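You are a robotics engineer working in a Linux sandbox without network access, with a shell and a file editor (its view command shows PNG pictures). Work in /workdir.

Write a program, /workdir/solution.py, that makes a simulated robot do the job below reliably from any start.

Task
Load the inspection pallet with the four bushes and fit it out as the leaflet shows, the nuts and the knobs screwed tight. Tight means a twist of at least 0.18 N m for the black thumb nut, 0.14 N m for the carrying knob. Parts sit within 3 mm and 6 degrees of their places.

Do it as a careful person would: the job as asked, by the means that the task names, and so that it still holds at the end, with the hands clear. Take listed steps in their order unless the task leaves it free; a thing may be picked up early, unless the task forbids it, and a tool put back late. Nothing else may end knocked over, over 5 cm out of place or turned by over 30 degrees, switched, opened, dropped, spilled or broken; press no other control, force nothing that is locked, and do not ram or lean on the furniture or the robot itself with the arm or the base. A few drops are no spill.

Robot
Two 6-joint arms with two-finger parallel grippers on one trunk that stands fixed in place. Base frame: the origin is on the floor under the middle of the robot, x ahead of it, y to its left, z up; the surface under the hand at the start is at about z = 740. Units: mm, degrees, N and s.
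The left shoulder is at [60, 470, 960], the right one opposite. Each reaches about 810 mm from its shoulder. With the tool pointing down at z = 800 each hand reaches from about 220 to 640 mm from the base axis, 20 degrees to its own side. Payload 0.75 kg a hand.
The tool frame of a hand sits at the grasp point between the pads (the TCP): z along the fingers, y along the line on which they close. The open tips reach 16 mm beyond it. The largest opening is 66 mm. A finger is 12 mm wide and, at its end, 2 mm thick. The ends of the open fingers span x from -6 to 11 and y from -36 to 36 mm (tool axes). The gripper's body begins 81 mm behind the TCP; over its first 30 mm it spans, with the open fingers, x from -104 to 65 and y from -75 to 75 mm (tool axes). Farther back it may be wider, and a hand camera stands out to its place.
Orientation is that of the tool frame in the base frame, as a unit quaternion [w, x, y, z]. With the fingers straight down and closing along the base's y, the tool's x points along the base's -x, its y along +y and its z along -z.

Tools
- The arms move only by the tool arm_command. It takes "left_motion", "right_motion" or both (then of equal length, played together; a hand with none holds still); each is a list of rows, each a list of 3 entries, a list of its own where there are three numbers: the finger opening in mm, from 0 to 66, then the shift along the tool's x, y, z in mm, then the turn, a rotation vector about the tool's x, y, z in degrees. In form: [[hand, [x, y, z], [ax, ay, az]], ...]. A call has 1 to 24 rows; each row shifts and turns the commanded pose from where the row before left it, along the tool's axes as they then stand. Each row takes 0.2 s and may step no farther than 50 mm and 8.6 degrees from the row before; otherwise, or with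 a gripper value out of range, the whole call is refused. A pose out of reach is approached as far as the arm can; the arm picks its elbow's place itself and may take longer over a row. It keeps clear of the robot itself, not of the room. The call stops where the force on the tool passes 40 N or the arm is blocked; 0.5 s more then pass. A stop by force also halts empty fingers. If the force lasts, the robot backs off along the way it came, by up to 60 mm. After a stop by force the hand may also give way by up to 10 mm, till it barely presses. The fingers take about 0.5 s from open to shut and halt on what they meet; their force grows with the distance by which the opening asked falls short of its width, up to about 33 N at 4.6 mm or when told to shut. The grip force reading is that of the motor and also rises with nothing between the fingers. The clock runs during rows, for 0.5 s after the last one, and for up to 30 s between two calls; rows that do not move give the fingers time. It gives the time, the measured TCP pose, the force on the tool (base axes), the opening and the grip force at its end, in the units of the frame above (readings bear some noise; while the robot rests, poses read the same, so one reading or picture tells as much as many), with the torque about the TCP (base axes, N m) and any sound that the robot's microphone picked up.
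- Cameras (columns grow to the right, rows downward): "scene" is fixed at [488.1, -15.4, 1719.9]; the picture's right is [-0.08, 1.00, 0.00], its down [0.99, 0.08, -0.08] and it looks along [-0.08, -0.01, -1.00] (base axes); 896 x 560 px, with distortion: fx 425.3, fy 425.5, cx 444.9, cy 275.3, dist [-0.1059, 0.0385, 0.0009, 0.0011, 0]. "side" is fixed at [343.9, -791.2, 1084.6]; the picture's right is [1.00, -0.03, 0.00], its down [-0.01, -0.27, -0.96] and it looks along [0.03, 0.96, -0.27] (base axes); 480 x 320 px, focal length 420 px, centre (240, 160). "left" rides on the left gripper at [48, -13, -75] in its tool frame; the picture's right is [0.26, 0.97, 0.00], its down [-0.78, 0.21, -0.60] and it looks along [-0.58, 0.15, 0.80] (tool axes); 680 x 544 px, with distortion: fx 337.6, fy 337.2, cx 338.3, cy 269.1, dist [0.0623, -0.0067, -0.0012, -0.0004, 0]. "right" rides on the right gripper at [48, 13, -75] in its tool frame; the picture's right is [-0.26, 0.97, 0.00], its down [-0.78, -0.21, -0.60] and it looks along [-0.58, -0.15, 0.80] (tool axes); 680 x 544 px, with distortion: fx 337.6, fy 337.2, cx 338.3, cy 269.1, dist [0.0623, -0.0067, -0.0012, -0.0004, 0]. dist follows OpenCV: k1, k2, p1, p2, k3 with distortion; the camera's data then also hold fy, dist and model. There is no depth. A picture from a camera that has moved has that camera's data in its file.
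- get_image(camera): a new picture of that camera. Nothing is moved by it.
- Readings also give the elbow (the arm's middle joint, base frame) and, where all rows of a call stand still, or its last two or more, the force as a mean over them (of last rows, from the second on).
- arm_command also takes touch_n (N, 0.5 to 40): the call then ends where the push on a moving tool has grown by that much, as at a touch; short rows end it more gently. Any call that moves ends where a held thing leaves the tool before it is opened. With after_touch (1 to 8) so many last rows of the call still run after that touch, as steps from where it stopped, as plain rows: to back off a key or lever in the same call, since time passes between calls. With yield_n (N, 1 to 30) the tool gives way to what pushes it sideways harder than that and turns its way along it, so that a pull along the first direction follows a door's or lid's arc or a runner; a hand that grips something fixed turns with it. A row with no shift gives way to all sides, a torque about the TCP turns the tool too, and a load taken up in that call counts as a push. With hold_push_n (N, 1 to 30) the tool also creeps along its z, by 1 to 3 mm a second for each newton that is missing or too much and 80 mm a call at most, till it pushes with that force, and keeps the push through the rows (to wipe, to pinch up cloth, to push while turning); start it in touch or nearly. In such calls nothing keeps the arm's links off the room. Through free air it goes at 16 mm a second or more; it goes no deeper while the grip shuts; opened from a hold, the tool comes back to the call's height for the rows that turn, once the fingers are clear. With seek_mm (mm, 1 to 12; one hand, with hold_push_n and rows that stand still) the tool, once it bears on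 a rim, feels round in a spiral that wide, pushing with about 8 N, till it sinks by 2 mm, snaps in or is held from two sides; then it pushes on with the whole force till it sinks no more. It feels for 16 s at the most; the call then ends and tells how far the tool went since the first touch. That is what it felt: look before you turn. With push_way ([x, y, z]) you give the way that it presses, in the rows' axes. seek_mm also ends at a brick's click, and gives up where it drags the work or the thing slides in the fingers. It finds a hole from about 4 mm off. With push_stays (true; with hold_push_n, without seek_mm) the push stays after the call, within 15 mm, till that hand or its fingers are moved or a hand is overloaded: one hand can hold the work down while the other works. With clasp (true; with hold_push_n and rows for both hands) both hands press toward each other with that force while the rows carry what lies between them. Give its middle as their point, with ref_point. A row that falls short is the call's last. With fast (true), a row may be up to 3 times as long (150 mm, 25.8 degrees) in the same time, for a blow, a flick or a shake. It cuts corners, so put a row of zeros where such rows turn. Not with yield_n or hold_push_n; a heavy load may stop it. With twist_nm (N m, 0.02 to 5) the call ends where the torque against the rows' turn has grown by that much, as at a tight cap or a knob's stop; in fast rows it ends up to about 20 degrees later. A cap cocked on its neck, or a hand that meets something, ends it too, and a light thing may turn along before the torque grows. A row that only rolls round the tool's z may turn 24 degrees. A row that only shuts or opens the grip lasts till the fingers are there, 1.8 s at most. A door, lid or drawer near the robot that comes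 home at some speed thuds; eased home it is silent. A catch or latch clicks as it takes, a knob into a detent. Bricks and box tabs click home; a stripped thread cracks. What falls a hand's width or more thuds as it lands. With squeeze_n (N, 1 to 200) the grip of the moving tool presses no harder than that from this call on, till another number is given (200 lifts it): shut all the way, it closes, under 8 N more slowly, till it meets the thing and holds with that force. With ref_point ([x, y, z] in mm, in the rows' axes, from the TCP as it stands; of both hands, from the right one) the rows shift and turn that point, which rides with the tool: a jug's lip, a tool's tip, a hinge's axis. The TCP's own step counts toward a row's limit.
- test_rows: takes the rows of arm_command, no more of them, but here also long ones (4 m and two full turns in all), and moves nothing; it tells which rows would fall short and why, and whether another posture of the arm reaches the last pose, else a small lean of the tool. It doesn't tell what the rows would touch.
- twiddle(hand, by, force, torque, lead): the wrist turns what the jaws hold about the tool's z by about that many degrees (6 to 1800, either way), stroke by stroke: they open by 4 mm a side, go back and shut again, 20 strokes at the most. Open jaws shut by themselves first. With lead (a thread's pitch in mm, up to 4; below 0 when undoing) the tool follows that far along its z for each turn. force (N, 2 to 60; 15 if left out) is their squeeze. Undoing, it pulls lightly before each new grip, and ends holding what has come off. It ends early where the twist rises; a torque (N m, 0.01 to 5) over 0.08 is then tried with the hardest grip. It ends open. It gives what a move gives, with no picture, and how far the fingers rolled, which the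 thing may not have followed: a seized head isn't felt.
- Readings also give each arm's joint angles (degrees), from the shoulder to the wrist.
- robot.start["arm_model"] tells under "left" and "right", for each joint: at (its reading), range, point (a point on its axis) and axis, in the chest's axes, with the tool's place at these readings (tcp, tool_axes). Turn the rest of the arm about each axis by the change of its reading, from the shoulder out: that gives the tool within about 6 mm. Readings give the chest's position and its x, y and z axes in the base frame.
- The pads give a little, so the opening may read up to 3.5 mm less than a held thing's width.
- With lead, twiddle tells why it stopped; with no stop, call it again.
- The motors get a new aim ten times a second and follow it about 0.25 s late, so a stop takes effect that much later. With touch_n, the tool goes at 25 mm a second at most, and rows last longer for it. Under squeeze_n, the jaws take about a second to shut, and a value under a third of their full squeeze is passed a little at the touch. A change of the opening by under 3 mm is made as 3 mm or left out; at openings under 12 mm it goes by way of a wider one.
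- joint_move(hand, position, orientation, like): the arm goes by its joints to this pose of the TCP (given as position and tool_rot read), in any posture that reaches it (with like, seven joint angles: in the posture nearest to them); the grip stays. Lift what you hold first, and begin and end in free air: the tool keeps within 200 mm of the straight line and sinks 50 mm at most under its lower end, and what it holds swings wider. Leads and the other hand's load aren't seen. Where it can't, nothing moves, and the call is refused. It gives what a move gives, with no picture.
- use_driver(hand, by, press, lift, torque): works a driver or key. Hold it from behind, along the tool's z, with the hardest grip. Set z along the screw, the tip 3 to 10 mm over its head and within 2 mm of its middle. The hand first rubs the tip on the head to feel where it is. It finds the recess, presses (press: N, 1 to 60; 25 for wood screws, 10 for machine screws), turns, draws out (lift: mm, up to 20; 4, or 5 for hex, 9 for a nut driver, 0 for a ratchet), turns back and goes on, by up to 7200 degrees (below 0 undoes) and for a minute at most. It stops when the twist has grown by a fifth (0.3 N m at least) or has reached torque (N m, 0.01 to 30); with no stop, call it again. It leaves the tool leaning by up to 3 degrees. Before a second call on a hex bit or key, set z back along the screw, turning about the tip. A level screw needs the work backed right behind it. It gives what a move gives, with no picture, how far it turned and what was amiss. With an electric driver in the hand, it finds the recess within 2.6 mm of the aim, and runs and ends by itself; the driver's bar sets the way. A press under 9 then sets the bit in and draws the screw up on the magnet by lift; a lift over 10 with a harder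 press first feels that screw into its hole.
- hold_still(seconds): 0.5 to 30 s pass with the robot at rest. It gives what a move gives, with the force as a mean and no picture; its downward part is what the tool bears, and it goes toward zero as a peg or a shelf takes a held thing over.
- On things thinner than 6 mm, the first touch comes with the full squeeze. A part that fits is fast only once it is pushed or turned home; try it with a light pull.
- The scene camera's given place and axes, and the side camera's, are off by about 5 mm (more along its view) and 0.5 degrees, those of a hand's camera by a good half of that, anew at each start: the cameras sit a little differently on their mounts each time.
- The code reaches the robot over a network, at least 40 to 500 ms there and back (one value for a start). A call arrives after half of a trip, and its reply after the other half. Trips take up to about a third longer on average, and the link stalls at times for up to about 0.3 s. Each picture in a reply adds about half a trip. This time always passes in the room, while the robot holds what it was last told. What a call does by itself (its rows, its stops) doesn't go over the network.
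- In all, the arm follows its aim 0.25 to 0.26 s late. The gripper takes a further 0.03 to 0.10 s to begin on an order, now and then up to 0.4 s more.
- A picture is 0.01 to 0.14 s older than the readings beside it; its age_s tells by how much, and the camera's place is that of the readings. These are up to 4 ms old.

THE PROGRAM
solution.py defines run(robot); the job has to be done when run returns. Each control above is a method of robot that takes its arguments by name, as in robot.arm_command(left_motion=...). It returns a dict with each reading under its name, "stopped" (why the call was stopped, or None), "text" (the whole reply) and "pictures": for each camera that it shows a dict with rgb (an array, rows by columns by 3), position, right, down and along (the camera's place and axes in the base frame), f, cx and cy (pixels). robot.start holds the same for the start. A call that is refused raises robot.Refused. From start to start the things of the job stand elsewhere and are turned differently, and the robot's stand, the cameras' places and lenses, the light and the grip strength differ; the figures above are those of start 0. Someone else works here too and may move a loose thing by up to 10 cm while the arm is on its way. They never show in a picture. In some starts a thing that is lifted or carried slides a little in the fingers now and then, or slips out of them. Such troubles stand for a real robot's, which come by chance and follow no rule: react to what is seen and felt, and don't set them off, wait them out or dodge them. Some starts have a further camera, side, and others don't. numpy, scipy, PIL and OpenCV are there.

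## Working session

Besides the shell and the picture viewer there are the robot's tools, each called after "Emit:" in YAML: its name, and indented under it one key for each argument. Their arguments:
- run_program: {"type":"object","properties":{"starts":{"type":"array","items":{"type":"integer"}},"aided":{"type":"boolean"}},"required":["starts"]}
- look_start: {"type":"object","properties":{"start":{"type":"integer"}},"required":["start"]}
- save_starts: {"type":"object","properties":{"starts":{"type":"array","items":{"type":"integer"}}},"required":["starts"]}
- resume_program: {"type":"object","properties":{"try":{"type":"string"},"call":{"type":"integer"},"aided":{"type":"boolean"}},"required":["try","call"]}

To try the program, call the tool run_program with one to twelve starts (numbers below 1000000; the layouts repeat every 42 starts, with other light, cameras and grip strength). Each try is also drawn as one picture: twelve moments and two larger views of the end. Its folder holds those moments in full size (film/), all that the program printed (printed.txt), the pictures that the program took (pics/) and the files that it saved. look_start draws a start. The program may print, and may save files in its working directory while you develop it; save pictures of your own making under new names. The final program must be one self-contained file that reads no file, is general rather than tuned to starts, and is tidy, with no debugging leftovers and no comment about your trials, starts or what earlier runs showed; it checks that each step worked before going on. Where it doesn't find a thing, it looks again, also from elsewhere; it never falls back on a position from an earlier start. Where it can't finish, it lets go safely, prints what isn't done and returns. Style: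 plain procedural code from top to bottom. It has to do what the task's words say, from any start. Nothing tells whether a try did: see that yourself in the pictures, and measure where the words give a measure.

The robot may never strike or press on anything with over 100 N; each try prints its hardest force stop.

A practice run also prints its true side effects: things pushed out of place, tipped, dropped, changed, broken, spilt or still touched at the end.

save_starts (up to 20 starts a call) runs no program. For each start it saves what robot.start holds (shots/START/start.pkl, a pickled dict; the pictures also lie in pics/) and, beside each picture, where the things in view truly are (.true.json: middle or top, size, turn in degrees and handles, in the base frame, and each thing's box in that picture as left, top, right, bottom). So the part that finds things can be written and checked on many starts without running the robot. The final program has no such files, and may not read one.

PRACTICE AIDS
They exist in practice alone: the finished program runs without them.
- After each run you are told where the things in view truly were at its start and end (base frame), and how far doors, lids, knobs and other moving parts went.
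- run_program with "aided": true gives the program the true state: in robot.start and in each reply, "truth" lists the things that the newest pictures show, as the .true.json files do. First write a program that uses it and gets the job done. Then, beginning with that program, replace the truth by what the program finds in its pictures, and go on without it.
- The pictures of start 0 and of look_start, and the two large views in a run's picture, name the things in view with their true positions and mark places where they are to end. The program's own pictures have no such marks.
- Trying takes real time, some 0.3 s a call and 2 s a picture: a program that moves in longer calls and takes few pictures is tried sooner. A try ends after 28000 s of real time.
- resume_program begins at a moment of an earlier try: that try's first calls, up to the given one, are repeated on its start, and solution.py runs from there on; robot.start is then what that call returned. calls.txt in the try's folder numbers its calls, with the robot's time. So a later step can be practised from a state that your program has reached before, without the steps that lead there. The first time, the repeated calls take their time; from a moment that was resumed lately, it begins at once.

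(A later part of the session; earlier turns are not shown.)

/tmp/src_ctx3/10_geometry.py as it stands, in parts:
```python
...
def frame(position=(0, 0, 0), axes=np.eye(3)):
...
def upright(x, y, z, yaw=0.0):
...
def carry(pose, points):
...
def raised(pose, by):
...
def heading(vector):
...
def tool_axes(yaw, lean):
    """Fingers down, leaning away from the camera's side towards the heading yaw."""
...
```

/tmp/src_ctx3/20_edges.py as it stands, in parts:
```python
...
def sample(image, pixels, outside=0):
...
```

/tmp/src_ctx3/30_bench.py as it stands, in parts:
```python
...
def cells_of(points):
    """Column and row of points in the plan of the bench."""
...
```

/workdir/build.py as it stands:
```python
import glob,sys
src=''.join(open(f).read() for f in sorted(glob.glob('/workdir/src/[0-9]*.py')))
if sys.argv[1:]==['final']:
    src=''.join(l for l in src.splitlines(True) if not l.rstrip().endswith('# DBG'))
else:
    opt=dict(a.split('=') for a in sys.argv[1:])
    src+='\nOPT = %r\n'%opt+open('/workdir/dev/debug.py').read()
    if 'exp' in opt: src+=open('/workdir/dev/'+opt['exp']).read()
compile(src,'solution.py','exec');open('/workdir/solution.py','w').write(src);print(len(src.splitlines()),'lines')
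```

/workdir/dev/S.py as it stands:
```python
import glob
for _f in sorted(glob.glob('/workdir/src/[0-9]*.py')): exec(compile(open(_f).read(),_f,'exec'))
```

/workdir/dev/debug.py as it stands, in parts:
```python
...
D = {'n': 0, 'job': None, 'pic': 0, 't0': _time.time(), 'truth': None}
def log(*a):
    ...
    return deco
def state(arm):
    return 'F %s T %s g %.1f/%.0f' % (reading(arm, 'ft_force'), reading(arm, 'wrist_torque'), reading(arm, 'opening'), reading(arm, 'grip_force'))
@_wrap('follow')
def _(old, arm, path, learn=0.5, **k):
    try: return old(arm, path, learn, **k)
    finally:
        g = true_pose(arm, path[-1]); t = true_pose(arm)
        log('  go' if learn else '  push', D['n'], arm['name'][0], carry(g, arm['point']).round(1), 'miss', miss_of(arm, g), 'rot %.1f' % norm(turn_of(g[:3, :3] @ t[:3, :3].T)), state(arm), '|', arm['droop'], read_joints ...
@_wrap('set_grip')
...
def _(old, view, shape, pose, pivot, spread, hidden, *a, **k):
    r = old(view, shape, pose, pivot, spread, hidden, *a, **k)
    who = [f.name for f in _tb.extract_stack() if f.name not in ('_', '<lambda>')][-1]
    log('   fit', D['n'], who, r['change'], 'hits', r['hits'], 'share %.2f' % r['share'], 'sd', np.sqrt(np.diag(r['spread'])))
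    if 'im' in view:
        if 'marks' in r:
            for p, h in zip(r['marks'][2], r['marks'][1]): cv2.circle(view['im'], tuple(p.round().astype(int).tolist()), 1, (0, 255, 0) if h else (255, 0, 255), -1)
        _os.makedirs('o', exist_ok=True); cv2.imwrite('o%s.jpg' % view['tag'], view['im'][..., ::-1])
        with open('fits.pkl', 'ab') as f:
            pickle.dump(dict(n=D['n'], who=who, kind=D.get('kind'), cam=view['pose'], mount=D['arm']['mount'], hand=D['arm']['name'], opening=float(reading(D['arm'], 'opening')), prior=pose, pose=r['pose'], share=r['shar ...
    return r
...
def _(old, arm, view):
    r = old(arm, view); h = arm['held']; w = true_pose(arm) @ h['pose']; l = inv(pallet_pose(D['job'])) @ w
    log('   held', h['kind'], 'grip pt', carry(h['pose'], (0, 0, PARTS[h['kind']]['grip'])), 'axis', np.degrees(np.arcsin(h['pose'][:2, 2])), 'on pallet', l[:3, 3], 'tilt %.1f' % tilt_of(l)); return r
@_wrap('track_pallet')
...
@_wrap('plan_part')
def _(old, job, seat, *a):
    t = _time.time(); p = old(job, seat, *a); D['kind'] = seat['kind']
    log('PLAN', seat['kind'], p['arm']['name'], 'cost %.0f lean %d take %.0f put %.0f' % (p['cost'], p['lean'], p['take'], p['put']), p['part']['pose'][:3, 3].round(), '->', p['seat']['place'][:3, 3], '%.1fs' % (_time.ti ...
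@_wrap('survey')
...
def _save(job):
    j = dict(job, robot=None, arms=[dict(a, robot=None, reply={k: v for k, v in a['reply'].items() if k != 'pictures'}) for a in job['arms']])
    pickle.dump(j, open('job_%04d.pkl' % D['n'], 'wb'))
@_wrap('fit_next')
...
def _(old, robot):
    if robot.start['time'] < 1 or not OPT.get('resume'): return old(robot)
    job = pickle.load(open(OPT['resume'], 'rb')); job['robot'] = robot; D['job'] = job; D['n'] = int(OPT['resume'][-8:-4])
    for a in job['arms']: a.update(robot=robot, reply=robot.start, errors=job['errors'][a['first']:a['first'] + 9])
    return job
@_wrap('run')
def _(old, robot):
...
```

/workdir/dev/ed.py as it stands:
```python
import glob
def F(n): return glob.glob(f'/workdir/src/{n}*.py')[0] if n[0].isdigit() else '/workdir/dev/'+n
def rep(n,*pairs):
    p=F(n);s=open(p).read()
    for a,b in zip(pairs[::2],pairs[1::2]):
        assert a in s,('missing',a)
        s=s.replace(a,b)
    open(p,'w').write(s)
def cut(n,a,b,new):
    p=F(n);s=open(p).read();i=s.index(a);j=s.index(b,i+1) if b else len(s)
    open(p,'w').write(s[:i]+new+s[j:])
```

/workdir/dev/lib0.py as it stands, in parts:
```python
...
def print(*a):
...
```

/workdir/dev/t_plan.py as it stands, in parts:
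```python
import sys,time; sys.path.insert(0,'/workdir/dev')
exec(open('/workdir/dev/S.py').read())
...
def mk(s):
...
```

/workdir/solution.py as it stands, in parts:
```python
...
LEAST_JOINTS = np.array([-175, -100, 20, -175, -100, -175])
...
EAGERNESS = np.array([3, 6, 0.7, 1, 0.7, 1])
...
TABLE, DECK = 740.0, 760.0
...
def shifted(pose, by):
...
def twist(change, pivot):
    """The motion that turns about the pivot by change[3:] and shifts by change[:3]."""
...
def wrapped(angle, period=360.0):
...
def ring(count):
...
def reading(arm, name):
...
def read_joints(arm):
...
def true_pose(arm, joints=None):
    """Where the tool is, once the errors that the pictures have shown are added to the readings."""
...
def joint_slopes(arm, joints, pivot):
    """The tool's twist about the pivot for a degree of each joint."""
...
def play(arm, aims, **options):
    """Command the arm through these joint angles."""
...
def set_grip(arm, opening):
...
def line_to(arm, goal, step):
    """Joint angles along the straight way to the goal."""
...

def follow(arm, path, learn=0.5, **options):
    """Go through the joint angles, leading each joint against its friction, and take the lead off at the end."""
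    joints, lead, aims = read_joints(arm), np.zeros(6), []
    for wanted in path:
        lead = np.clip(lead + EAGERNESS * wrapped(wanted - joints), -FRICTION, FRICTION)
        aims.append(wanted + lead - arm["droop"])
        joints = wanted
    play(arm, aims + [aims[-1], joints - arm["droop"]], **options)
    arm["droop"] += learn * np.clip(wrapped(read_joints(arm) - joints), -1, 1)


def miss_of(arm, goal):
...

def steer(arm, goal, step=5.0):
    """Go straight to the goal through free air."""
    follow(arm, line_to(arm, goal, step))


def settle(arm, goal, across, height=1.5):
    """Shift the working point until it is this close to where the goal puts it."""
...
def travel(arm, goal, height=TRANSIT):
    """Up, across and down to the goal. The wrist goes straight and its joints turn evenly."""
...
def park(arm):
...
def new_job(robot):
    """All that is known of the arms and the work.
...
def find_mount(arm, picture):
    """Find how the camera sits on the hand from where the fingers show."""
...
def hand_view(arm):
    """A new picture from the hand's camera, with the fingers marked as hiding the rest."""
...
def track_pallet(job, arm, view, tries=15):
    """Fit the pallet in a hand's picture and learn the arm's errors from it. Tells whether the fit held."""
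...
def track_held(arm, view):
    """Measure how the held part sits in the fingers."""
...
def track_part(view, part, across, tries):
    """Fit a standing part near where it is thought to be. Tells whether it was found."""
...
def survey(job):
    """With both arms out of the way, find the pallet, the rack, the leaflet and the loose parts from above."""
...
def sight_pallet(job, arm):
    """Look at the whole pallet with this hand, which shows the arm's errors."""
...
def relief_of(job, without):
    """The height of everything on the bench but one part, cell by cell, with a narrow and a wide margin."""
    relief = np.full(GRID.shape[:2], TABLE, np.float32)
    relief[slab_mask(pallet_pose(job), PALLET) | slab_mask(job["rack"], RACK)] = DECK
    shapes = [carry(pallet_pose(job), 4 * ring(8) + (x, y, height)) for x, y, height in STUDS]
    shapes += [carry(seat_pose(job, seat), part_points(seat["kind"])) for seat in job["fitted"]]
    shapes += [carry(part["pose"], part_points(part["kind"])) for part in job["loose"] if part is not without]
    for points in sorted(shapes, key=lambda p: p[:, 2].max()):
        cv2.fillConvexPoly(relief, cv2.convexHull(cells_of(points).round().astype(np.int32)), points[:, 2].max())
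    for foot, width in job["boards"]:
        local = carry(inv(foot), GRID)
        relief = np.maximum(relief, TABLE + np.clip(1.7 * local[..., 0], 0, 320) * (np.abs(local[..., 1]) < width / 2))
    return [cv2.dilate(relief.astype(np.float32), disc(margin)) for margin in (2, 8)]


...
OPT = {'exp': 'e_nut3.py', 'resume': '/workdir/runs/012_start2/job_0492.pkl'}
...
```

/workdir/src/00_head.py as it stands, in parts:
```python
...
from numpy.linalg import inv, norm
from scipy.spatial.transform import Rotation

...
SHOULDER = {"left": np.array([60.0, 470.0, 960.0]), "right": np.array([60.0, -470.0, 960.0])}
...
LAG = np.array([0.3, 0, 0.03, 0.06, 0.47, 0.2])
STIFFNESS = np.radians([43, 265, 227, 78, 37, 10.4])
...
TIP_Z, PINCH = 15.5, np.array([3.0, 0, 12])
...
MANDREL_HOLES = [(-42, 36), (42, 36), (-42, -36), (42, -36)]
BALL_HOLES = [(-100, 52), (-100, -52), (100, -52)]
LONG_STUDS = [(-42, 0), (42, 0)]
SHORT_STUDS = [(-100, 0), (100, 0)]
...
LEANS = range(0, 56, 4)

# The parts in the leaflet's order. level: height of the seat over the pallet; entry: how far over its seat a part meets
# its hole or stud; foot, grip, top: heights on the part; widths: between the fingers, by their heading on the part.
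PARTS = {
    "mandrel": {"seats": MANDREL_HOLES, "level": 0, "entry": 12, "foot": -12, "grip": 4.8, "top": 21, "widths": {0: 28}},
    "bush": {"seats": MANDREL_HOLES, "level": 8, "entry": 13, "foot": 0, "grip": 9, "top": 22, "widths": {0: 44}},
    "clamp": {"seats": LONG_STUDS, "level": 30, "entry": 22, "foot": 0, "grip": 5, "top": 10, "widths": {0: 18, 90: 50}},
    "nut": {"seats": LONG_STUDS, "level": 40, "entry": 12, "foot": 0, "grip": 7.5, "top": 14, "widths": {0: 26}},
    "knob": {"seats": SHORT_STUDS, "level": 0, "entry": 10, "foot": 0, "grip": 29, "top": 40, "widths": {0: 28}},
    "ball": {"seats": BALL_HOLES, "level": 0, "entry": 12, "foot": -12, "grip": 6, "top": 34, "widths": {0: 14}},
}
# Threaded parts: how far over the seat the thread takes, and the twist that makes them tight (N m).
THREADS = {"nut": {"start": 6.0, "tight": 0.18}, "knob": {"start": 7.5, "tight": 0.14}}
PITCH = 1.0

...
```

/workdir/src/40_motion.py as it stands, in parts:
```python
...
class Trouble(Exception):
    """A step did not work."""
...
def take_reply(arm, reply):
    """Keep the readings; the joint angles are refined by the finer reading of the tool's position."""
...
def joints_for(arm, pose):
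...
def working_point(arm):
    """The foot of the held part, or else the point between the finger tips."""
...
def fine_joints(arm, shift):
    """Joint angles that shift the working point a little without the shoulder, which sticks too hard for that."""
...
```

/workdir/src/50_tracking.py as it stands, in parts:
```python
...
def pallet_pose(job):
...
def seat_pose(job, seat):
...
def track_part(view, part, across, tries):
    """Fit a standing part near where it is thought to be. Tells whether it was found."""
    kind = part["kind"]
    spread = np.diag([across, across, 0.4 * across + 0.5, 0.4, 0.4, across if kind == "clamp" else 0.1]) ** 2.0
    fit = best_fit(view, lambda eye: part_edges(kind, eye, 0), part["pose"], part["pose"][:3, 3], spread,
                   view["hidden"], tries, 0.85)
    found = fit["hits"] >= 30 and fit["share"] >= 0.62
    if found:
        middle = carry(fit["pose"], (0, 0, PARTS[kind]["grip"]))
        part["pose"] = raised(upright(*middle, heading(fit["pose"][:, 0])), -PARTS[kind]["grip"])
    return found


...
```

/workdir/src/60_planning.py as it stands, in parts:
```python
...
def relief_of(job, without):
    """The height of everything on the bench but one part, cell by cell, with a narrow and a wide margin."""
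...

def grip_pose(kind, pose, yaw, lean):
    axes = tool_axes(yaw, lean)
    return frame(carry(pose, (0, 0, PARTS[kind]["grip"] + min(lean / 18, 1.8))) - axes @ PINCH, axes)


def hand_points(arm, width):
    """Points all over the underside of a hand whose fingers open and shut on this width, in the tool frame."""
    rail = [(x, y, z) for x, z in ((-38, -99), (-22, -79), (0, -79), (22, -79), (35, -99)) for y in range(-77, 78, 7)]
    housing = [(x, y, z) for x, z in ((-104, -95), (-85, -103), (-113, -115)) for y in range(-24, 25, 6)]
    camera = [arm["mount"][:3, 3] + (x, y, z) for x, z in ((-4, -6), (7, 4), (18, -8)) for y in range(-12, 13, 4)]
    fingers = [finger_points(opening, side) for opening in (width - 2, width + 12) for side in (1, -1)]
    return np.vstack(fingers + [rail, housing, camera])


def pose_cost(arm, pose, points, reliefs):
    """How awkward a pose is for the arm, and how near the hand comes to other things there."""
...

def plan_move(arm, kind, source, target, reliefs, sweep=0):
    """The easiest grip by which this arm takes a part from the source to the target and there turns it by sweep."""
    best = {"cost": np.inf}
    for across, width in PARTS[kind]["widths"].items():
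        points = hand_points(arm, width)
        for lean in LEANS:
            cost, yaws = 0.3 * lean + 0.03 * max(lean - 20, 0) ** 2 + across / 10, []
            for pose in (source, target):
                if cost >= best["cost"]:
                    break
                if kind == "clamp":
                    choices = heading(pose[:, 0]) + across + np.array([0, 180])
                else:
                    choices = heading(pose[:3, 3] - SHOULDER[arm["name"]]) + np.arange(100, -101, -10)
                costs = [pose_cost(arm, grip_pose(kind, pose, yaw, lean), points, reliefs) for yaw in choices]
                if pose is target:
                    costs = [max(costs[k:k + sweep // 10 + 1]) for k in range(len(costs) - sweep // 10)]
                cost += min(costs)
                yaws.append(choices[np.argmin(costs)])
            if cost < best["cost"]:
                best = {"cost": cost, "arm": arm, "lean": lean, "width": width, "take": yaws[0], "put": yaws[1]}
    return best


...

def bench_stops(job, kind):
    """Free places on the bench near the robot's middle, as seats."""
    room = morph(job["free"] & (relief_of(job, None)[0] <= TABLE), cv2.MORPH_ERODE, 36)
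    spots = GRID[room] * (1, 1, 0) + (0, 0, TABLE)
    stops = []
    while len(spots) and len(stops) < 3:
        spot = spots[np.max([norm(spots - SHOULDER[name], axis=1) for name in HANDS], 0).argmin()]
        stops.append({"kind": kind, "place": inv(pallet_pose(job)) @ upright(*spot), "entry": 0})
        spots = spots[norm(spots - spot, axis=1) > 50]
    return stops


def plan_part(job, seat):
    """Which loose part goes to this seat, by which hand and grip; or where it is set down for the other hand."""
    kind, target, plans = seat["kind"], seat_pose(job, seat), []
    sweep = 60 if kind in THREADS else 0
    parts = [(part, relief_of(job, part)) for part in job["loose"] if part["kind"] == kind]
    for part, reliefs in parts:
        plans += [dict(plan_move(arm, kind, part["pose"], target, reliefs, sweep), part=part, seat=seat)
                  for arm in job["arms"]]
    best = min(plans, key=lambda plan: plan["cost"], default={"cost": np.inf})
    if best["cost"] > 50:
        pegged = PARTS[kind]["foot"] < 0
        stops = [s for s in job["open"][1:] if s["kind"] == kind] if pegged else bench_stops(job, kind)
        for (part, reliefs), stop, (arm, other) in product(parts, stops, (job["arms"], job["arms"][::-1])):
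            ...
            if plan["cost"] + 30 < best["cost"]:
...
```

```bash
cd /workdir; cat > dev/t_why.py <<'E'
from t_plan import *
np.set_printoptions(suppress=True,precision=0,linewidth=200)
for s in map(int,sys.argv[1:]):
    job=mk(s)
    while job['open']:
        seat=job['open'][0]
        try: p=plan_part(job,seat)
        except Trouble: job['fitted'].append(job['open'].pop(0)); continue
        if p['cost']>60:
            R=relief_of(job,p['part'])
            for nm,pose in (('take',p['part']['pose']),('put',seat_pose(job,p['seat']))):
              for d in ((0,60) if nm=='put' and seat['kind'] in THREADS else (0,)):
                g=grip_pose(seat['kind'],pose,p[nm]-d,p['lean']);P=hand_points(p['arm'],p['width']);c=pose_cost(p['arm'],g,P,R)
                if c>22:
                    W=carry(g,P);h=sample(R[0],cells_of(W)[None])[0]-W[:,2];i=h.argmax()
                    print(s,seat['kind'],nm,'lean',p['lean'],'cost %.0f'%c,'d %.0f'%norm(pose[:2,3]-SHOULDER[p['arm']['name']][:2]),joints_for(p['arm'],g),'hard %.1f'%h[i],P[i],'at',W[i],carry(inv(pallet_pose(job)),W[i]))
        job['loose']=[q for q in job['loose'] if q is not p['part']]
        if p['seat'] is seat: job['fitted'].append(job['open'].pop(0))
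        else: job['loose'].append({'kind':seat['kind'],'pose':seat_pose(job,p['seat'])})
E
python3 dev/t_why.py 0 3 4 6 10 15 16 22 24 26 27 28 37
```

```text
0 ball put lean 40 cost 108 d 726 [50. 70. 35.  0. 35.  0.] hard 19.0 [ 14.  28. -14.] at [487.  87. 782.] [104. -14.  21.]
4 knob put lean 36 cost 22 d 696 [ 34.  67.  34.  26.  51. -47.] hard -6.4 [ 22. -18. -38.] at [595. -72. 821.] [-52.   9.  60.]
4 knob put lean 36 cost 32 d 696 [ 46.  67.  34. -26.  51.  47.] hard -11.8 [ -4. -40. -26.] at [584. -66. 827.] [-56.  -3.  66.]
4 ball put lean 44 cost 110 d 731 [37. 68. 40. -0. 28. -0.] hard 20.8 [ 14.  28. -14.] at [607. -25. 780.] [-101.   13.   19.]
15 clamp take lean 44 cost 23 d 718 [-45.  72.  36.  35.  37. -52.] hard -0.8 [ 8. 24. 16.] at [623.  41. 741.] [-166.  124.  -20.]
24 bush take lean 36 cost 91 d 701 [ 43.  66.  43. -12.  35.  20.] hard 12.0 [ 20.  36. -36.] at [536.  -2. 779.] [-50.  58.  18.]
26 bush take lean 36 cost 204 d 702 [ 46.  67.  42. -12.  36.  20.] hard 124.5 [ -2. -30.  16.] at [590.  -7. 751.] [-58. 131. -10.]
26 bush take lean 32 cost 302 d 608 [-44.  60.  55.  36.  58. -87.] hard 225.7 [-2. 30. 16.] at [557. 161. 750.] [-226.   98.  -11.]
26 clamp take lean 20 cost 25 d 489 [-36.  35. 103. -15.  23.  30.] hard -1.1 [ 8.  8. 16.] at [448. 176. 741.] [-241.  -11.  -20.]
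26 ball put lean 32 cost 115 d 677 [ 50.  60.  51. -10.  38.  18.] hard 42.8 [ -2. -15.  16.] at [525.  27. 768.] [-92.  66.   7.]
27 ball put lean 44 cost 29 d 726 [ 60.  71.  35. -29.  37.  42.] hard -1.8 [ 8.  6. 16.] at [469. 131. 763.] [-105.  -56.    2.]
28 clamp take lean 32 cost 22 d 702 [46. 71. 33. -8. 45. 15.] hard -1.2 [ 8.  8. 16.] at [553.  28. 741.] [-199.   74.  -20.]
28 clamp put lean 32 cost 29 d 511 [ 35.  30. 105. -44.  22.  67.] hard -14.5 [ 12. -10.  -2.] at [ 491. -231.  805.] [ 52. -15.  44.]
37 knob put lean 40 cost 30 d 709 [ 33.  69.  31.  30.  50. -50.] hard -2.0 [ 20. -18. -36.] at [608. -65. 817.] [-53.   7.  56.]
37 knob put lean 40 cost 39 d 709 [ 46.  69.  31. -30.  50.  50.] hard -10.6 [ 16. -39. -24.] at [581. -62. 811.] [-53. -20.  50.]
37 ball put lean 48 cost 120 d 746 [37. 71. 35. -0. 25.  0.] hard 22.7 [ 14.  28. -14.] at [619. -18. 778.] [-102.   13.   17.]
```

```bash
cd /workdir; python3 - <<'E'
import sys; sys.path.insert(0,'/workdir/dev')
from ed import *
cut('00','# The parts in the leaflet','# Threaded parts','''# The parts in the leaflet's order. level: height of the seat over the pallet; entry: how far over its seat a part meets
# its hole or stud; foot, top: heights on the part; grips: height, heading on the part, width and how unwelcome it is.
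PARTS = {
    "mandrel": {"seats": MANDREL_HOLES, "level": 0, "entry": 12, "foot": -12, "top": 21, "grips": [(5.3, 0, 28, 0)]},
    "bush": {"seats": MANDREL_HOLES, "level": 8, "entry": 13, "foot": 0, "top": 22, "grips": [(14, 0, 44, 0)]},
    "clamp": {"seats": LONG_STUDS, "level": 30, "entry": 22, "foot": 0, "top": 10,
              "grips": [(5.5, 0, 18, 0), (5.5, 90, 50, 9)]},
    "nut": {"seats": LONG_STUDS, "level": 40, "entry": 12, "foot": 0, "top": 14, "grips": [(8.5, 0, 26, 0)]},
    "knob": {"seats": SHORT_STUDS, "level": 0, "entry": 10, "foot": 0, "top": 40, "grips": [(32, 0, 28, 0)]},
    "ball": {"seats": BALL_HOLES, "level": 0, "entry": 12, "foot": -12, "top": 34,
             "grips": [(7, 0, 14, 0), (22.7, 0, 13, 25)]},
}
''')
rep('00','from scipy.spatial','from scipy.optimize import linear_sum_assignment\nfrom scipy.spatial')
rep('50','''        middle = carry(fit["pose"], (0, 0, PARTS[kind]["grip"]))
        part["pose"] = raised(upright(*middle, heading(fit["pose"][:, 0])), -PARTS[kind]["grip"])''','''        height = PARTS[kind]["top"] * 0.6
        part["pose"] = raised(upright(*carry(fit["pose"], (0, 0, height)), heading(fit["pose"][:, 0])), -height)''')
cut('60','def grip_pose','def hand_points','''def grip_pose(pose, height, yaw, lean):
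    axes = tool_axes(yaw, lean)
    return frame(carry(pose, (0, 0, height + min(lean / 16, 2.4))) - axes @ PINCH, axes)


''')
cut('60','def plan_move','def bench_stops','''def cost_of(plan):
    return plan["cost"]


def plan_move(arm, kind, source, target, reliefs, sweep=0):
    """The easiest grip by which this arm takes a part from the source to the target and there turns it by sweep."""
    best = {"cost": np.inf}
    for height, across, width, unwelcome in PARTS[kind]["grips"]:
        points = hand_points(arm, width)
        for lean in LEANS:
            cost, yaws = unwelcome + 0.3 * lean + 0.03 * max(lean - 20, 0) ** 2, []
            for pose in (source, target):
                if cost >= best["cost"]:
                    break
                if kind == "clamp":
                    choices = heading(pose[:, 0]) + across + np.array([0, 180])
                else:
                    choices = heading(pose[:3, 3] - SHOULDER[arm["name"]]) + np.arange(100, -101, -10)
                costs = [pose_cost(arm, grip_pose(pose, height, yaw, lean), points, reliefs) for yaw in choices]
                if pose is target:
                    costs = [max(costs[k:k + sweep // 10 + 1]) for k in range(len(costs) - sweep // 10)]
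                cost += min(costs)
                yaws.append(choices[np.argmin(costs)])
            if cost < best["cost"]:
                best = {"cost": cost, "arm": arm, "lean": lean, "height": height, "width": width,
                        "take": yaws[0], "put": yaws[1]}
    return best


def plan_strokes(job, arm, seat, leans):
    """The lean, and the first and last heading, of the longest easy stroke round a threaded part."""
    pose, reliefs = seat_pose(job, seat), relief_of(job, None)
    height, _, width, _ = PARTS[seat["kind"]]["grips"][0]
    points, best = hand_points(arm, width + 2), (0,)
    for lean in leans:
        merit = 0
        for yaw in heading(pose[:3, 3] - SHOULDER[arm["name"]]) + np.arange(150, -151, -5):
            if merit <= 0:
                merit, first = 0, yaw
            merit += 40 - 0.15 * lean - pose_cost(arm, grip_pose(pose, height, yaw, lean), points, reliefs)
            best = max(best, (merit, lean, first, yaw))
    if best[0] <= 0:
        raise Trouble(f"the {arm['name']} hand has no room to turn the {seat['kind']}")
    return best[1:]


''')
cut('60','def plan_part',None,'''def plan_part(job, kind):
    """Which loose part goes to which seat next, by which hand and grip; or where it is set down for the other hand."""
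    pegged, sweep = PARTS[kind]["foot"] < 0, 50 if kind in THREADS else 0
    seats = [seat for seat in job["open"] if seat["kind"] == kind]
    parts = [(part, relief_of(job, part)) for part in job["loose"] if part["kind"] == kind]
    if not parts:
        raise Trouble(f"no loose {kind} is seen")
    plans = [[min((dict(plan_move(arm, kind, part["pose"], seat_pose(job, seat), reliefs, sweep), part=part, seat=seat)
                   for arm in job["arms"]), key=cost_of) for part, reliefs in parts] for seat in seats]
    pairs = zip(*linear_sum_assignment([[min(plan["cost"], 100) for plan in row] for row in plans]))
    best = (max if pegged else min)((plans[row][column] for row, column in pairs), key=cost_of)
    if best["cost"] > 50:
        target = seat_pose(job, best["seat"])
        stops = [seat for seat in seats if seat is not best["seat"]] if pegged else bench_stops(job, kind)
        for (part, reliefs), stop, (arm, other) in product(parts, stops, (job["arms"], job["arms"][::-1])):
            plan = plan_move(arm, kind, part["pose"], seat_pose(job, stop), reliefs)
            if plan["cost"] + 35 < best["cost"]:
                plan["cost"] += 35 + plan_move(other, kind, seat_pose(job, stop), target, reliefs, sweep)["cost"]
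                best = min(best, dict(plan, part=part, seat=stop, then=best.get("then", best["seat"])), key=cost_of)
    if best["cost"] == np.inf:
        raise Trouble(f"no {kind} is within reach")
    return best
''')
cut('t_plan.py',"    while job['open']:",None,'''    while job['open']:
        kind=job['open'][0]['kind']
        try: p=plan_part(job,kind)
        except Trouble as e: out.append(kind[:2]+(':NONE' if 'reach' in str(e) else ':-')); job['fitted'].append(job['open'].pop(0)); continue
        job['loose']=[q for q in job['loose'] if q is not p['part']]
        w='%s%s%d/%d'%(kind[:2],p['arm']['name'][0].upper(),p['cost'],p['lean'])+('^' if p['width']==13 else '')
        seat=p.get('then',p['seat']); arm=p['arm']
        if 'then' in p: w+='RELAY'; arm=[a for a in job['arms'] if a is not arm][0]
        if kind in THREADS:
            try: l,a,b=plan_strokes(job,arm,seat,LEANS); w+='(%d:%d)'%(l,a-b)
            except Trouble: w+='(NO)'
        job['fitted'].append(seat); job['open']=[q for q in job['open'] if q is not seat]
        if p['cost']>50 or 'NO' in w or '^' in w or ('(' in w and a-b<95): out.append(w)
    print(s,' '.join(out),'%.0fs'%(time.time()-t0),flush=True)
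''')
E
cat > dev/P.sh <<'E'
(python3 dev/t_plan.py $(seq 0 19) > /tmp/p3.txt 2>&1 & python3 dev/t_plan.py $(seq 20 39) > /tmp/p4.txt 2>&1; wait); cat /tmp/p3.txt /tmp/p4.txt | sed 's/ [a-z][a-z]:-//g; s/ [0-9]*s$//' | grep ' [a-z]'
E
bash dev/P.sh
```

```text
0 baR86/40^
1 baR59/28RELAY
4 buL60/44 knR100/36(36:30) baR103/44^
6 clL86/24RELAY baR78/40^
8 buR50/40
9 maR50/12RELAY baR70/12RELAY baR53/40
10 knR59/0RELAY(28:115) baR87/40^
12 baR52/20RELAY
15 clL94/48 knR51/36(28:140)
16 baR50/32^
17 baR52/20RELAY
18 buL64/44
19 maR50/16RELAY baR60/4RELAY baR62/4RELAY
20 baR72/20RELAY
22 nuL42/36(36:90) baR82/40^
24 knR33/28(28:80)
25 baR56/24RELAY
26 buR227/36 buL309/20 clL64/20 baR135/32
27 nuR34/32(32:90) baR76/8RELAY baR63/44
28 buL69/44 clR51/36
30 buR52/40 clL58/0RELAY
31 baR55/16RELAY
34 baR55/20RELAY
37 maR54/40 buL52/8RELAY buL81/20RELAY clR57/40 knR117/40(40:25) baR166/48
39 maR64/12RELAY nuR53/40(40:70) baR71/36RELAY
```

```bash
cd /workdir; python3 - <<'E'
import sys; sys.path.insert(0,'/workdir/dev')
from ed import *
cut('40','def follow','def steer','''def aims_for(arm, path):
    """The commands that take the arm through these joint angles, each joint led against its friction and its lag."""
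    steps = np.diff(np.vstack([arm["joints"], path, path[-1]]), axis=0)
    lead, aims = np.zeros(6), []
    for joints, step, next_step in zip(path, steps, steps[1:]):
        lead = np.clip(lead + EAGERNESS * step, -arm["friction"], arm["friction"])
        aims.append(joints + lead + LAG * next_step - arm["droop"])
    return aims


def follow(arm, path, learn=0.35, push=0.0):
    """Go through the joint angles and take the lead off at the end.

    In free air, where the arm ends shows its droop and friction; in touch, it can be made to push down (N).
    """
    path = np.maximum(path, LEAST_JOINTS)
    aims, rest = aims_for(arm, path), path[-1] - arm["droop"]
    levers = np.degrees(joint_slopes(arm, arm["joints"], working_point(arm))[2]) / 1000
    play(arm, np.array(aims + [aims[-1], rest]) - push * levers / STIFFNESS)
    excess = learn * np.clip(arm["joints"] - path[-1], -1, 1)
    arm["droop"] += excess
    arm["friction"][1] = np.clip(arm["friction"][1] - (excess * (aims[-1] - rest) / arm["friction"])[1], 0.4, 1.8)


''')
rep('60','''for seat in job["fitted"]]''','''for seat in job["fitted"] if seat is not without]''','relief_of(job, None)\n    height','relief_of(job, seat)\n    height')
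E
cat > src/70_handling.py <<'E'


# ---------------------------------------------------------------- taking and fitting parts

def use_arm(job, arm):
    for other in job["arms"]:
        if other is not arm:
            park(other)
    if not arm["sighted"]:
        sight_pallet(job, arm)


def take(job, plan):
    """Grip the part and lift it."""
    arm, part = plan["arm"], plan["part"]
    kind = part["kind"]
    clear = PARTS[kind]["top"] - plan["height"] + 14
    across = plan["take"] - heading(part["pose"][:, 0])

    def goal(above):
        return grip_pose(part["pose"], plan["height"] + above, heading(part["pose"][:, 0]) + across, plan["lean"])

    arm["opening"] = min(plan["width"] + 26, 66)
    travel(arm, shifted(goal(clear + 12), -28 * goal(0)[:3, 2]))
    if not track_part(hand_view(arm), part, 6, 40):
        raise Trouble(f"the {kind} is not where it was")
    arm["opening"] = plan["width"] + 12
    steer(arm, goal(clear), 8)
    if not track_part(hand_view(arm), part, 1.5, 6):
        raise Trouble(f"the {kind} is not where it was")
    settle(arm, goal(clear), 2.5, 8)
    steer(arm, goal(3), 4)
    for _ in range(4):
        settle(arm, goal(0), 1.0, 1.5)
        set_grip(arm, 0)
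        if norm(miss_of(arm, goal(-0.5))) < 3 and -4.5 < reading(arm, "opening") - plan["width"] < 2:
            break
        set_grip(arm, plan["width"] + 12)
    else:
        raise Trouble(f"the fingers did not close on the {kind}")
    in_hand = inv(true_pose(arm)) @ part["pose"]
    in_hand[1, 3] -= carry(in_hand, (0, 0, plan["height"]))[1]
    arm["held"] = dict(plan, kind=kind, pose=in_hand)
    job["loose"] = [other for other in job["loose"] if other is not part]
    follow(arm, line_to(arm, raised(true_pose(arm), 22), 4))


def holding_pose(arm, target, yaw):
    """The tool pose that sets the held part upright at the target, with the fingers heading about this way."""
    in_hand = arm["held"]["pose"]
    spin = wrapped(yaw + 90 - heading((target @ inv(in_hand))[:, 1]))
    if arm["held"]["kind"] == "clamp":
        spin = 180 * round(spin / 180)
    return target @ upright(0, 0, 0, spin) @ inv(in_hand)


def lower(arm, goal):
    """Lower the held part over the goal until it bears on something."""
    across = miss_of(arm, goal) * (1, 1, 0)
    path = [fine_joints(arm, across - (0, 0, depth)) for depth in np.arange(1.5, 8, 1.5)]
    path += [joints_for(arm, raised(true_pose(arm, path[-1]), -depth)) for depth in np.arange(1.5, 40, 1.5)]
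    aims = aims_for(arm, path)
    for first in range(0, len(aims), 2):
        before = working_point(arm)[2]
        play(arm, aims[first:first + 2])
        log('    down', first * 1.5 + 3, -miss_of(arm, goal), state(arm))  # DBG
        if reading(arm, "ft_force")[2] > (4.5 if before - working_point(arm)[2] < 0.8 else 9):
            return


def put(job, arm, seat, yaw):
    """Bring the held part over the seat, line it up by the pictures and lower it in; where it sticks, try again."""
    kind, entry = seat["kind"], seat["entry"]

    def goal(above):
        return raised(holding_pose(arm, seat_pose(job, seat), yaw), above)

    def look():
        view = hand_view(arm)
        track_held(arm, view)
        return track_pallet(job, arm, view)

    travel(arm, goal(entry + 32))
    if not look() and entry:
        raise Trouble("the pallet is not where it was")
    steer(arm, goal(entry + 10))
    for offset in np.vstack([np.zeros((2, 3)), 0.9 * ring(4), 1.6 * ring(6)]):
        look()
        steer(arm, shifted(goal(entry + 5), offset))
        settle(arm, shifted(goal(entry + 3.5), offset), 0.5)
        lower(arm, shifted(goal(0), offset))
        look()
        above = -miss_of(arm, goal(0))[2]
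        log('S put', D['n'], kind, offset, 'above %.1f' % above, truth_near(job, seat))  # DBG
        if kind in THREADS and entry:
            if above < entry - 1 and start_thread(job, arm, seat):
                return
        elif above < 3 or not entry:
            return
        steer(arm, raised(true_pose(arm), entry + 8 - above), 3)
    raise Trouble(f"the {kind} does not go in")


def let_go(arm):
    """Take the push off and open the fingers."""
    follow(arm, [arm["joints"]], 0)
    set_grip(arm, arm["held"]["width"] + 12)
    arm["held"], arm["point"] = None, PINCH


# ---------------------------------------------------------------- screwing

def stance(arm):
    """The heading and the lean of the tool."""
    pose = true_pose(arm)
    ahead = heading(pose[:3, 3] - SHOULDER[arm["name"]])
    return np.array([ahead + wrapped(heading(pose[:, 1]) - 90 - ahead), -np.degrees(np.arcsin(pose[2, 0]))])


def felt_twist(arm):
    """The twist about the upright that the wrist's last motor works against."""
    axis = true_pose(arm)[:3, 2]
    return reading(arm, "wrist_torque") @ axis / axis[2]


def stroke(arm, centre, angle, step, push=0.0):
    """Turn what the fingers hold clockwise about the upright through the centre, following the thread down."""
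    begin, whole = true_pose(arm), np.array([0, 0, -PITCH * angle / 360, 0, 0, -angle])
    shares = np.linspace(0, 1, int(angle / step) + 2)[1:]
    follow(arm, [joints_for(arm, twist(whole * share, centre) @ begin) for share in shares], 0, push)


def start_thread(job, arm, seat):
    """Turn the held part on its stud and tell, by a light pull, whether the thread has taken."""
    yaw, lean = stance(arm)
    last = plan_strokes(job, arm, seat, [max(lean, 0)])[2]
    stroke(arm, working_point(arm), max(yaw - last, 50), 4, 3.0)
    log('S first', D['n'], yaw - last, state(arm), truth_near(job, seat))  # DBG
    before = working_point(arm)[2]
    follow(arm, [fine_joints(arm, (0, 0, 4))], 0, -2.0)
    log('S pull', D['n'], working_point(arm)[2] - before, state(arm), truth_near(job, seat))  # DBG
    return working_point(arm)[2] - before < 2.5


def regrip(job, arm, seat, part, goal):
    """Swing the open fingers back round a threaded part to this heading and lean, look at it and grip it again."""
    height, _, width, _ = PARTS[part["kind"]]["grips"][0]
    count = int(np.abs(goal - stance(arm)).max() / (8 - goal[1] / 20)) + 2
    way = [stance(arm)] + list(np.linspace(stance(arm), goal, count))
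    follow(arm, [joints_for(arm, grip_pose(part["pose"], height + 6, *each)) for each in way])
    view = hand_view(arm)
    track_pallet(job, arm, view)
    part["pose"] = raised(seat_pose(job, seat), part["above"])
    if track_part(view, part, 1.5, 6):
        part["above"] = np.clip((part["above"] + (part["pose"] - seat_pose(job, seat))[2, 3]) / 2, 0, seat["entry"])
    settle(arm, grip_pose(part["pose"], height, *goal), 1.2)
    set_grip(arm, 0)
    if not -4.5 < reading(arm, "opening") - width < 2:
        raise Trouble(f"the fingers did not close on the {part['kind']}")


def screw_down(job, arm, seat):
    kind = seat["kind"]
    lean, first, last = plan_strokes(job, arm, seat, LEANS)
    log('S strokes', lean, first - last)  # DBG
    part = {"kind": kind, "above": THREADS[kind]["start"], "pose": raised(seat_pose(job, seat), THREADS[kind]["start"])}
    pieces = int((first - last) / 130) + 1
    turned, firm = 0, False
    while not firm:
        if turned > 360 * 12:
            raise Trouble(f"the {kind} does not tighten")
        regrip(job, arm, seat, part, (first, lean))
        for _ in range(pieces):
            stroke(arm, part["pose"][:3, 3], (first - last) / pieces, 8 - lean / 20)
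            turned += (first - last) / pieces
            log('S run', D['n'], round(turned), 'tw %.2f' % felt_twist(arm), 'above %.1f' % part['above'], state(arm), truth_near(job, seat))  # DBG
            if felt_twist(arm) > 0.08:
                stroke(arm, part["pose"][:3, 3], 4, 1)
                firm = felt_twist(arm) > 0.08
                if firm:
                    break
        set_grip(arm, PARTS[kind]["grips"][0][2] + 14)
    for _ in range(3):
        regrip(job, arm, seat, part, ((first + last) / 2 + 15, lean))
        for _ in range(4):
            stroke(arm, part["pose"][:3, 3], 8, 0.4)
            twists = [felt_twist(arm)]
            for _ in range(2):
                take_reply(arm, job["robot"].hold_still(seconds=0.5))
                twists.append(felt_twist(arm))
            log('S tight', D['n'], np.array(twists), state(arm), truth_near(job, seat))  # DBG
        set_grip(arm, PARTS[kind]["grips"][0][2] + 14)
E
cat > src/80_run.py <<'E'


# ---------------------------------------------------------------- the job

def begin(robot):
    job = new_job(robot)
    job["open"] = [{"kind": kind, "place": upright(x, y, part["level"], 90), "entry": part["entry"]}
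                   for kind, part in PARTS.items() for x, y in part["seats"]]
    for arm in job["arms"]:
        find_mount(arm, robot.start["pictures"][arm["name"]])
    survey(job)
    for arm in job["arms"]:
        use_arm(job, arm)
    return job


def fit_next(job):
    kind = job["open"][0]["kind"]
    plan = next((arm["held"] for arm in job["arms"] if arm["held"]), None) or plan_part(job, kind)
    arm, seat = plan["arm"], plan["seat"]
    use_arm(job, arm)
    if not arm["held"]:
        take(job, plan)
    put(job, arm, seat, plan["put"])
    let_go(arm)
    part = {"kind": kind, "pose": seat_pose(job, seat)}
    if "then" in plan:
        job["loose"].append(part)
    else:
        job["open"] = [other for other in job["open"] if other is not seat]
        job["fitted"].append(seat)
        if kind in THREADS:
            screw_down(job, arm, seat)
    steer(arm, raised(true_pose(arm), PARTS[kind]["top"] - plan["height"] + 22))
    view = hand_view(arm)
    track_pallet(job, arm, view)
    track_part(view, part, 1.5, 6)
    log('S done', D['n'], kind, (inv(seat_pose(job, seat)) @ part['pose'])[:3, 3], truth_near(job, seat))  # DBG


def run(robot):
    job = begin(robot)
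    troubles = 0
    while job["open"] and troubles < 6:
        try:
            fit_next(job)
        except Trouble as trouble:
            print(trouble)
            log('S TROUBLE', D['n'], trouble)  # DBG
            troubles += 1
            for arm in job["arms"]:
                if arm["held"] and reading(arm, "opening") < arm["held"]["width"] - 6:
                    arm["held"], arm["point"] = None, PINCH
                if not arm["held"] and arm["opening"] == 0:
                    set_grip(arm, reading(arm, "opening") + 14)
            survey(job)
            kind = job["open"][0]["kind"]  # DBG
            if not any(p["kind"] == kind for p in job["loose"]) and not any(a["held"] for a in job["arms"]):  # DBG
                job["open"] = [s for s in job["open"] if s["kind"] != kind]  # DBG
    for arm in job["arms"]:
        park(arm)
E
python3 - <<'E'
import sys; sys.path.insert(0,'/workdir/dev')
from ed import *
rep('debug.py',"def _(old, arm, path, learn=0.5, **k):\n    try: return old(arm, path, learn, **k)","def _(old, arm, path, learn=0.35, *k):\n    try: return old(arm, path, learn, *k)",
"arm['droop'], read_joints(arm).round())","arm['droop'], '%.2f' % arm['friction'][1], arm['joints'].round(), len(path))",
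"PARTS[h['kind']]['grip']","h['height']",
"def _(old, job, seat, *a):\n    t = _time.time(); p = old(job, seat, *a); D['kind'] = seat['kind']","def _(old, job, kind, *a):\n    t = _time.time(); p = old(job, kind, *a); D['kind'] = kind",
"log('PLAN', seat['kind'],","log('SPLAN', D['n'], kind, 'RELAY' * ('then' in p), p['width'],",
"    if robot.start['time'] < 1 or not OPT.get('resume'): return old(robot)\n","""    if robot.start['time'] < 1 or not OPT.get('resume'):
        job = old(robot)
        if 'only' in OPT: job['open'] = [s for s in job['open'] if s['kind'] in OPT['only']]
        return job
""",
"def state(arm):","""def truth_near(job, seat):
    T = D['truth']
    if not T: return ''
    D['pal'] = next((t for t in T if 'pallet' in t['name']), D.get('pal'))
    if not D['pal']: return ''
    p = D['pal']; yaw = job['errors'][20] + wrapped(p['yaw'] - job['errors'][20], 180)
    back = inv(upright(*p['centre'][:2], DECK, yaw)); out = []
    for kind in [seat['kind']] + ['clamp'] * (seat['kind'] == 'nut'):
        c = [(np.r_[carry(back, t['centre'])[:2], t['foot_top_z'][0] - DECK - PARTS[kind]['foot']] - seat['place'][:3, 3], t) for t in T if kind in t['name']]
        if c:
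            d, t = min(c, key=lambda e: norm(e[0])); out.append('TRUE %s yaw %.0f tilt %s' % (d.round(1), wrapped(t['yaw'] - yaw), t.get('tilt')) if not out else 'cl %.0f' % wrapped(t['yaw'] - yaw - 90, 180))
    return ' '.join(out) + ' pal %.0f %.0f %.0f' % (*p['centre'][:2], p['yaw'])
def state(arm):""",
"open('job_%04d.pkl' % D['n'], 'wb'))","open('job_%04d.pkl' % D['n'], 'wb')) if not any(a['held'] for a in job['arms']) else 0",
"_os.makedirs('o', exist_ok=True); ","")
E
python3 build.py only=knob,ball; python3 -m pyflakes solution.py 2>/dev/null | head
```

```text
1345 lines
```

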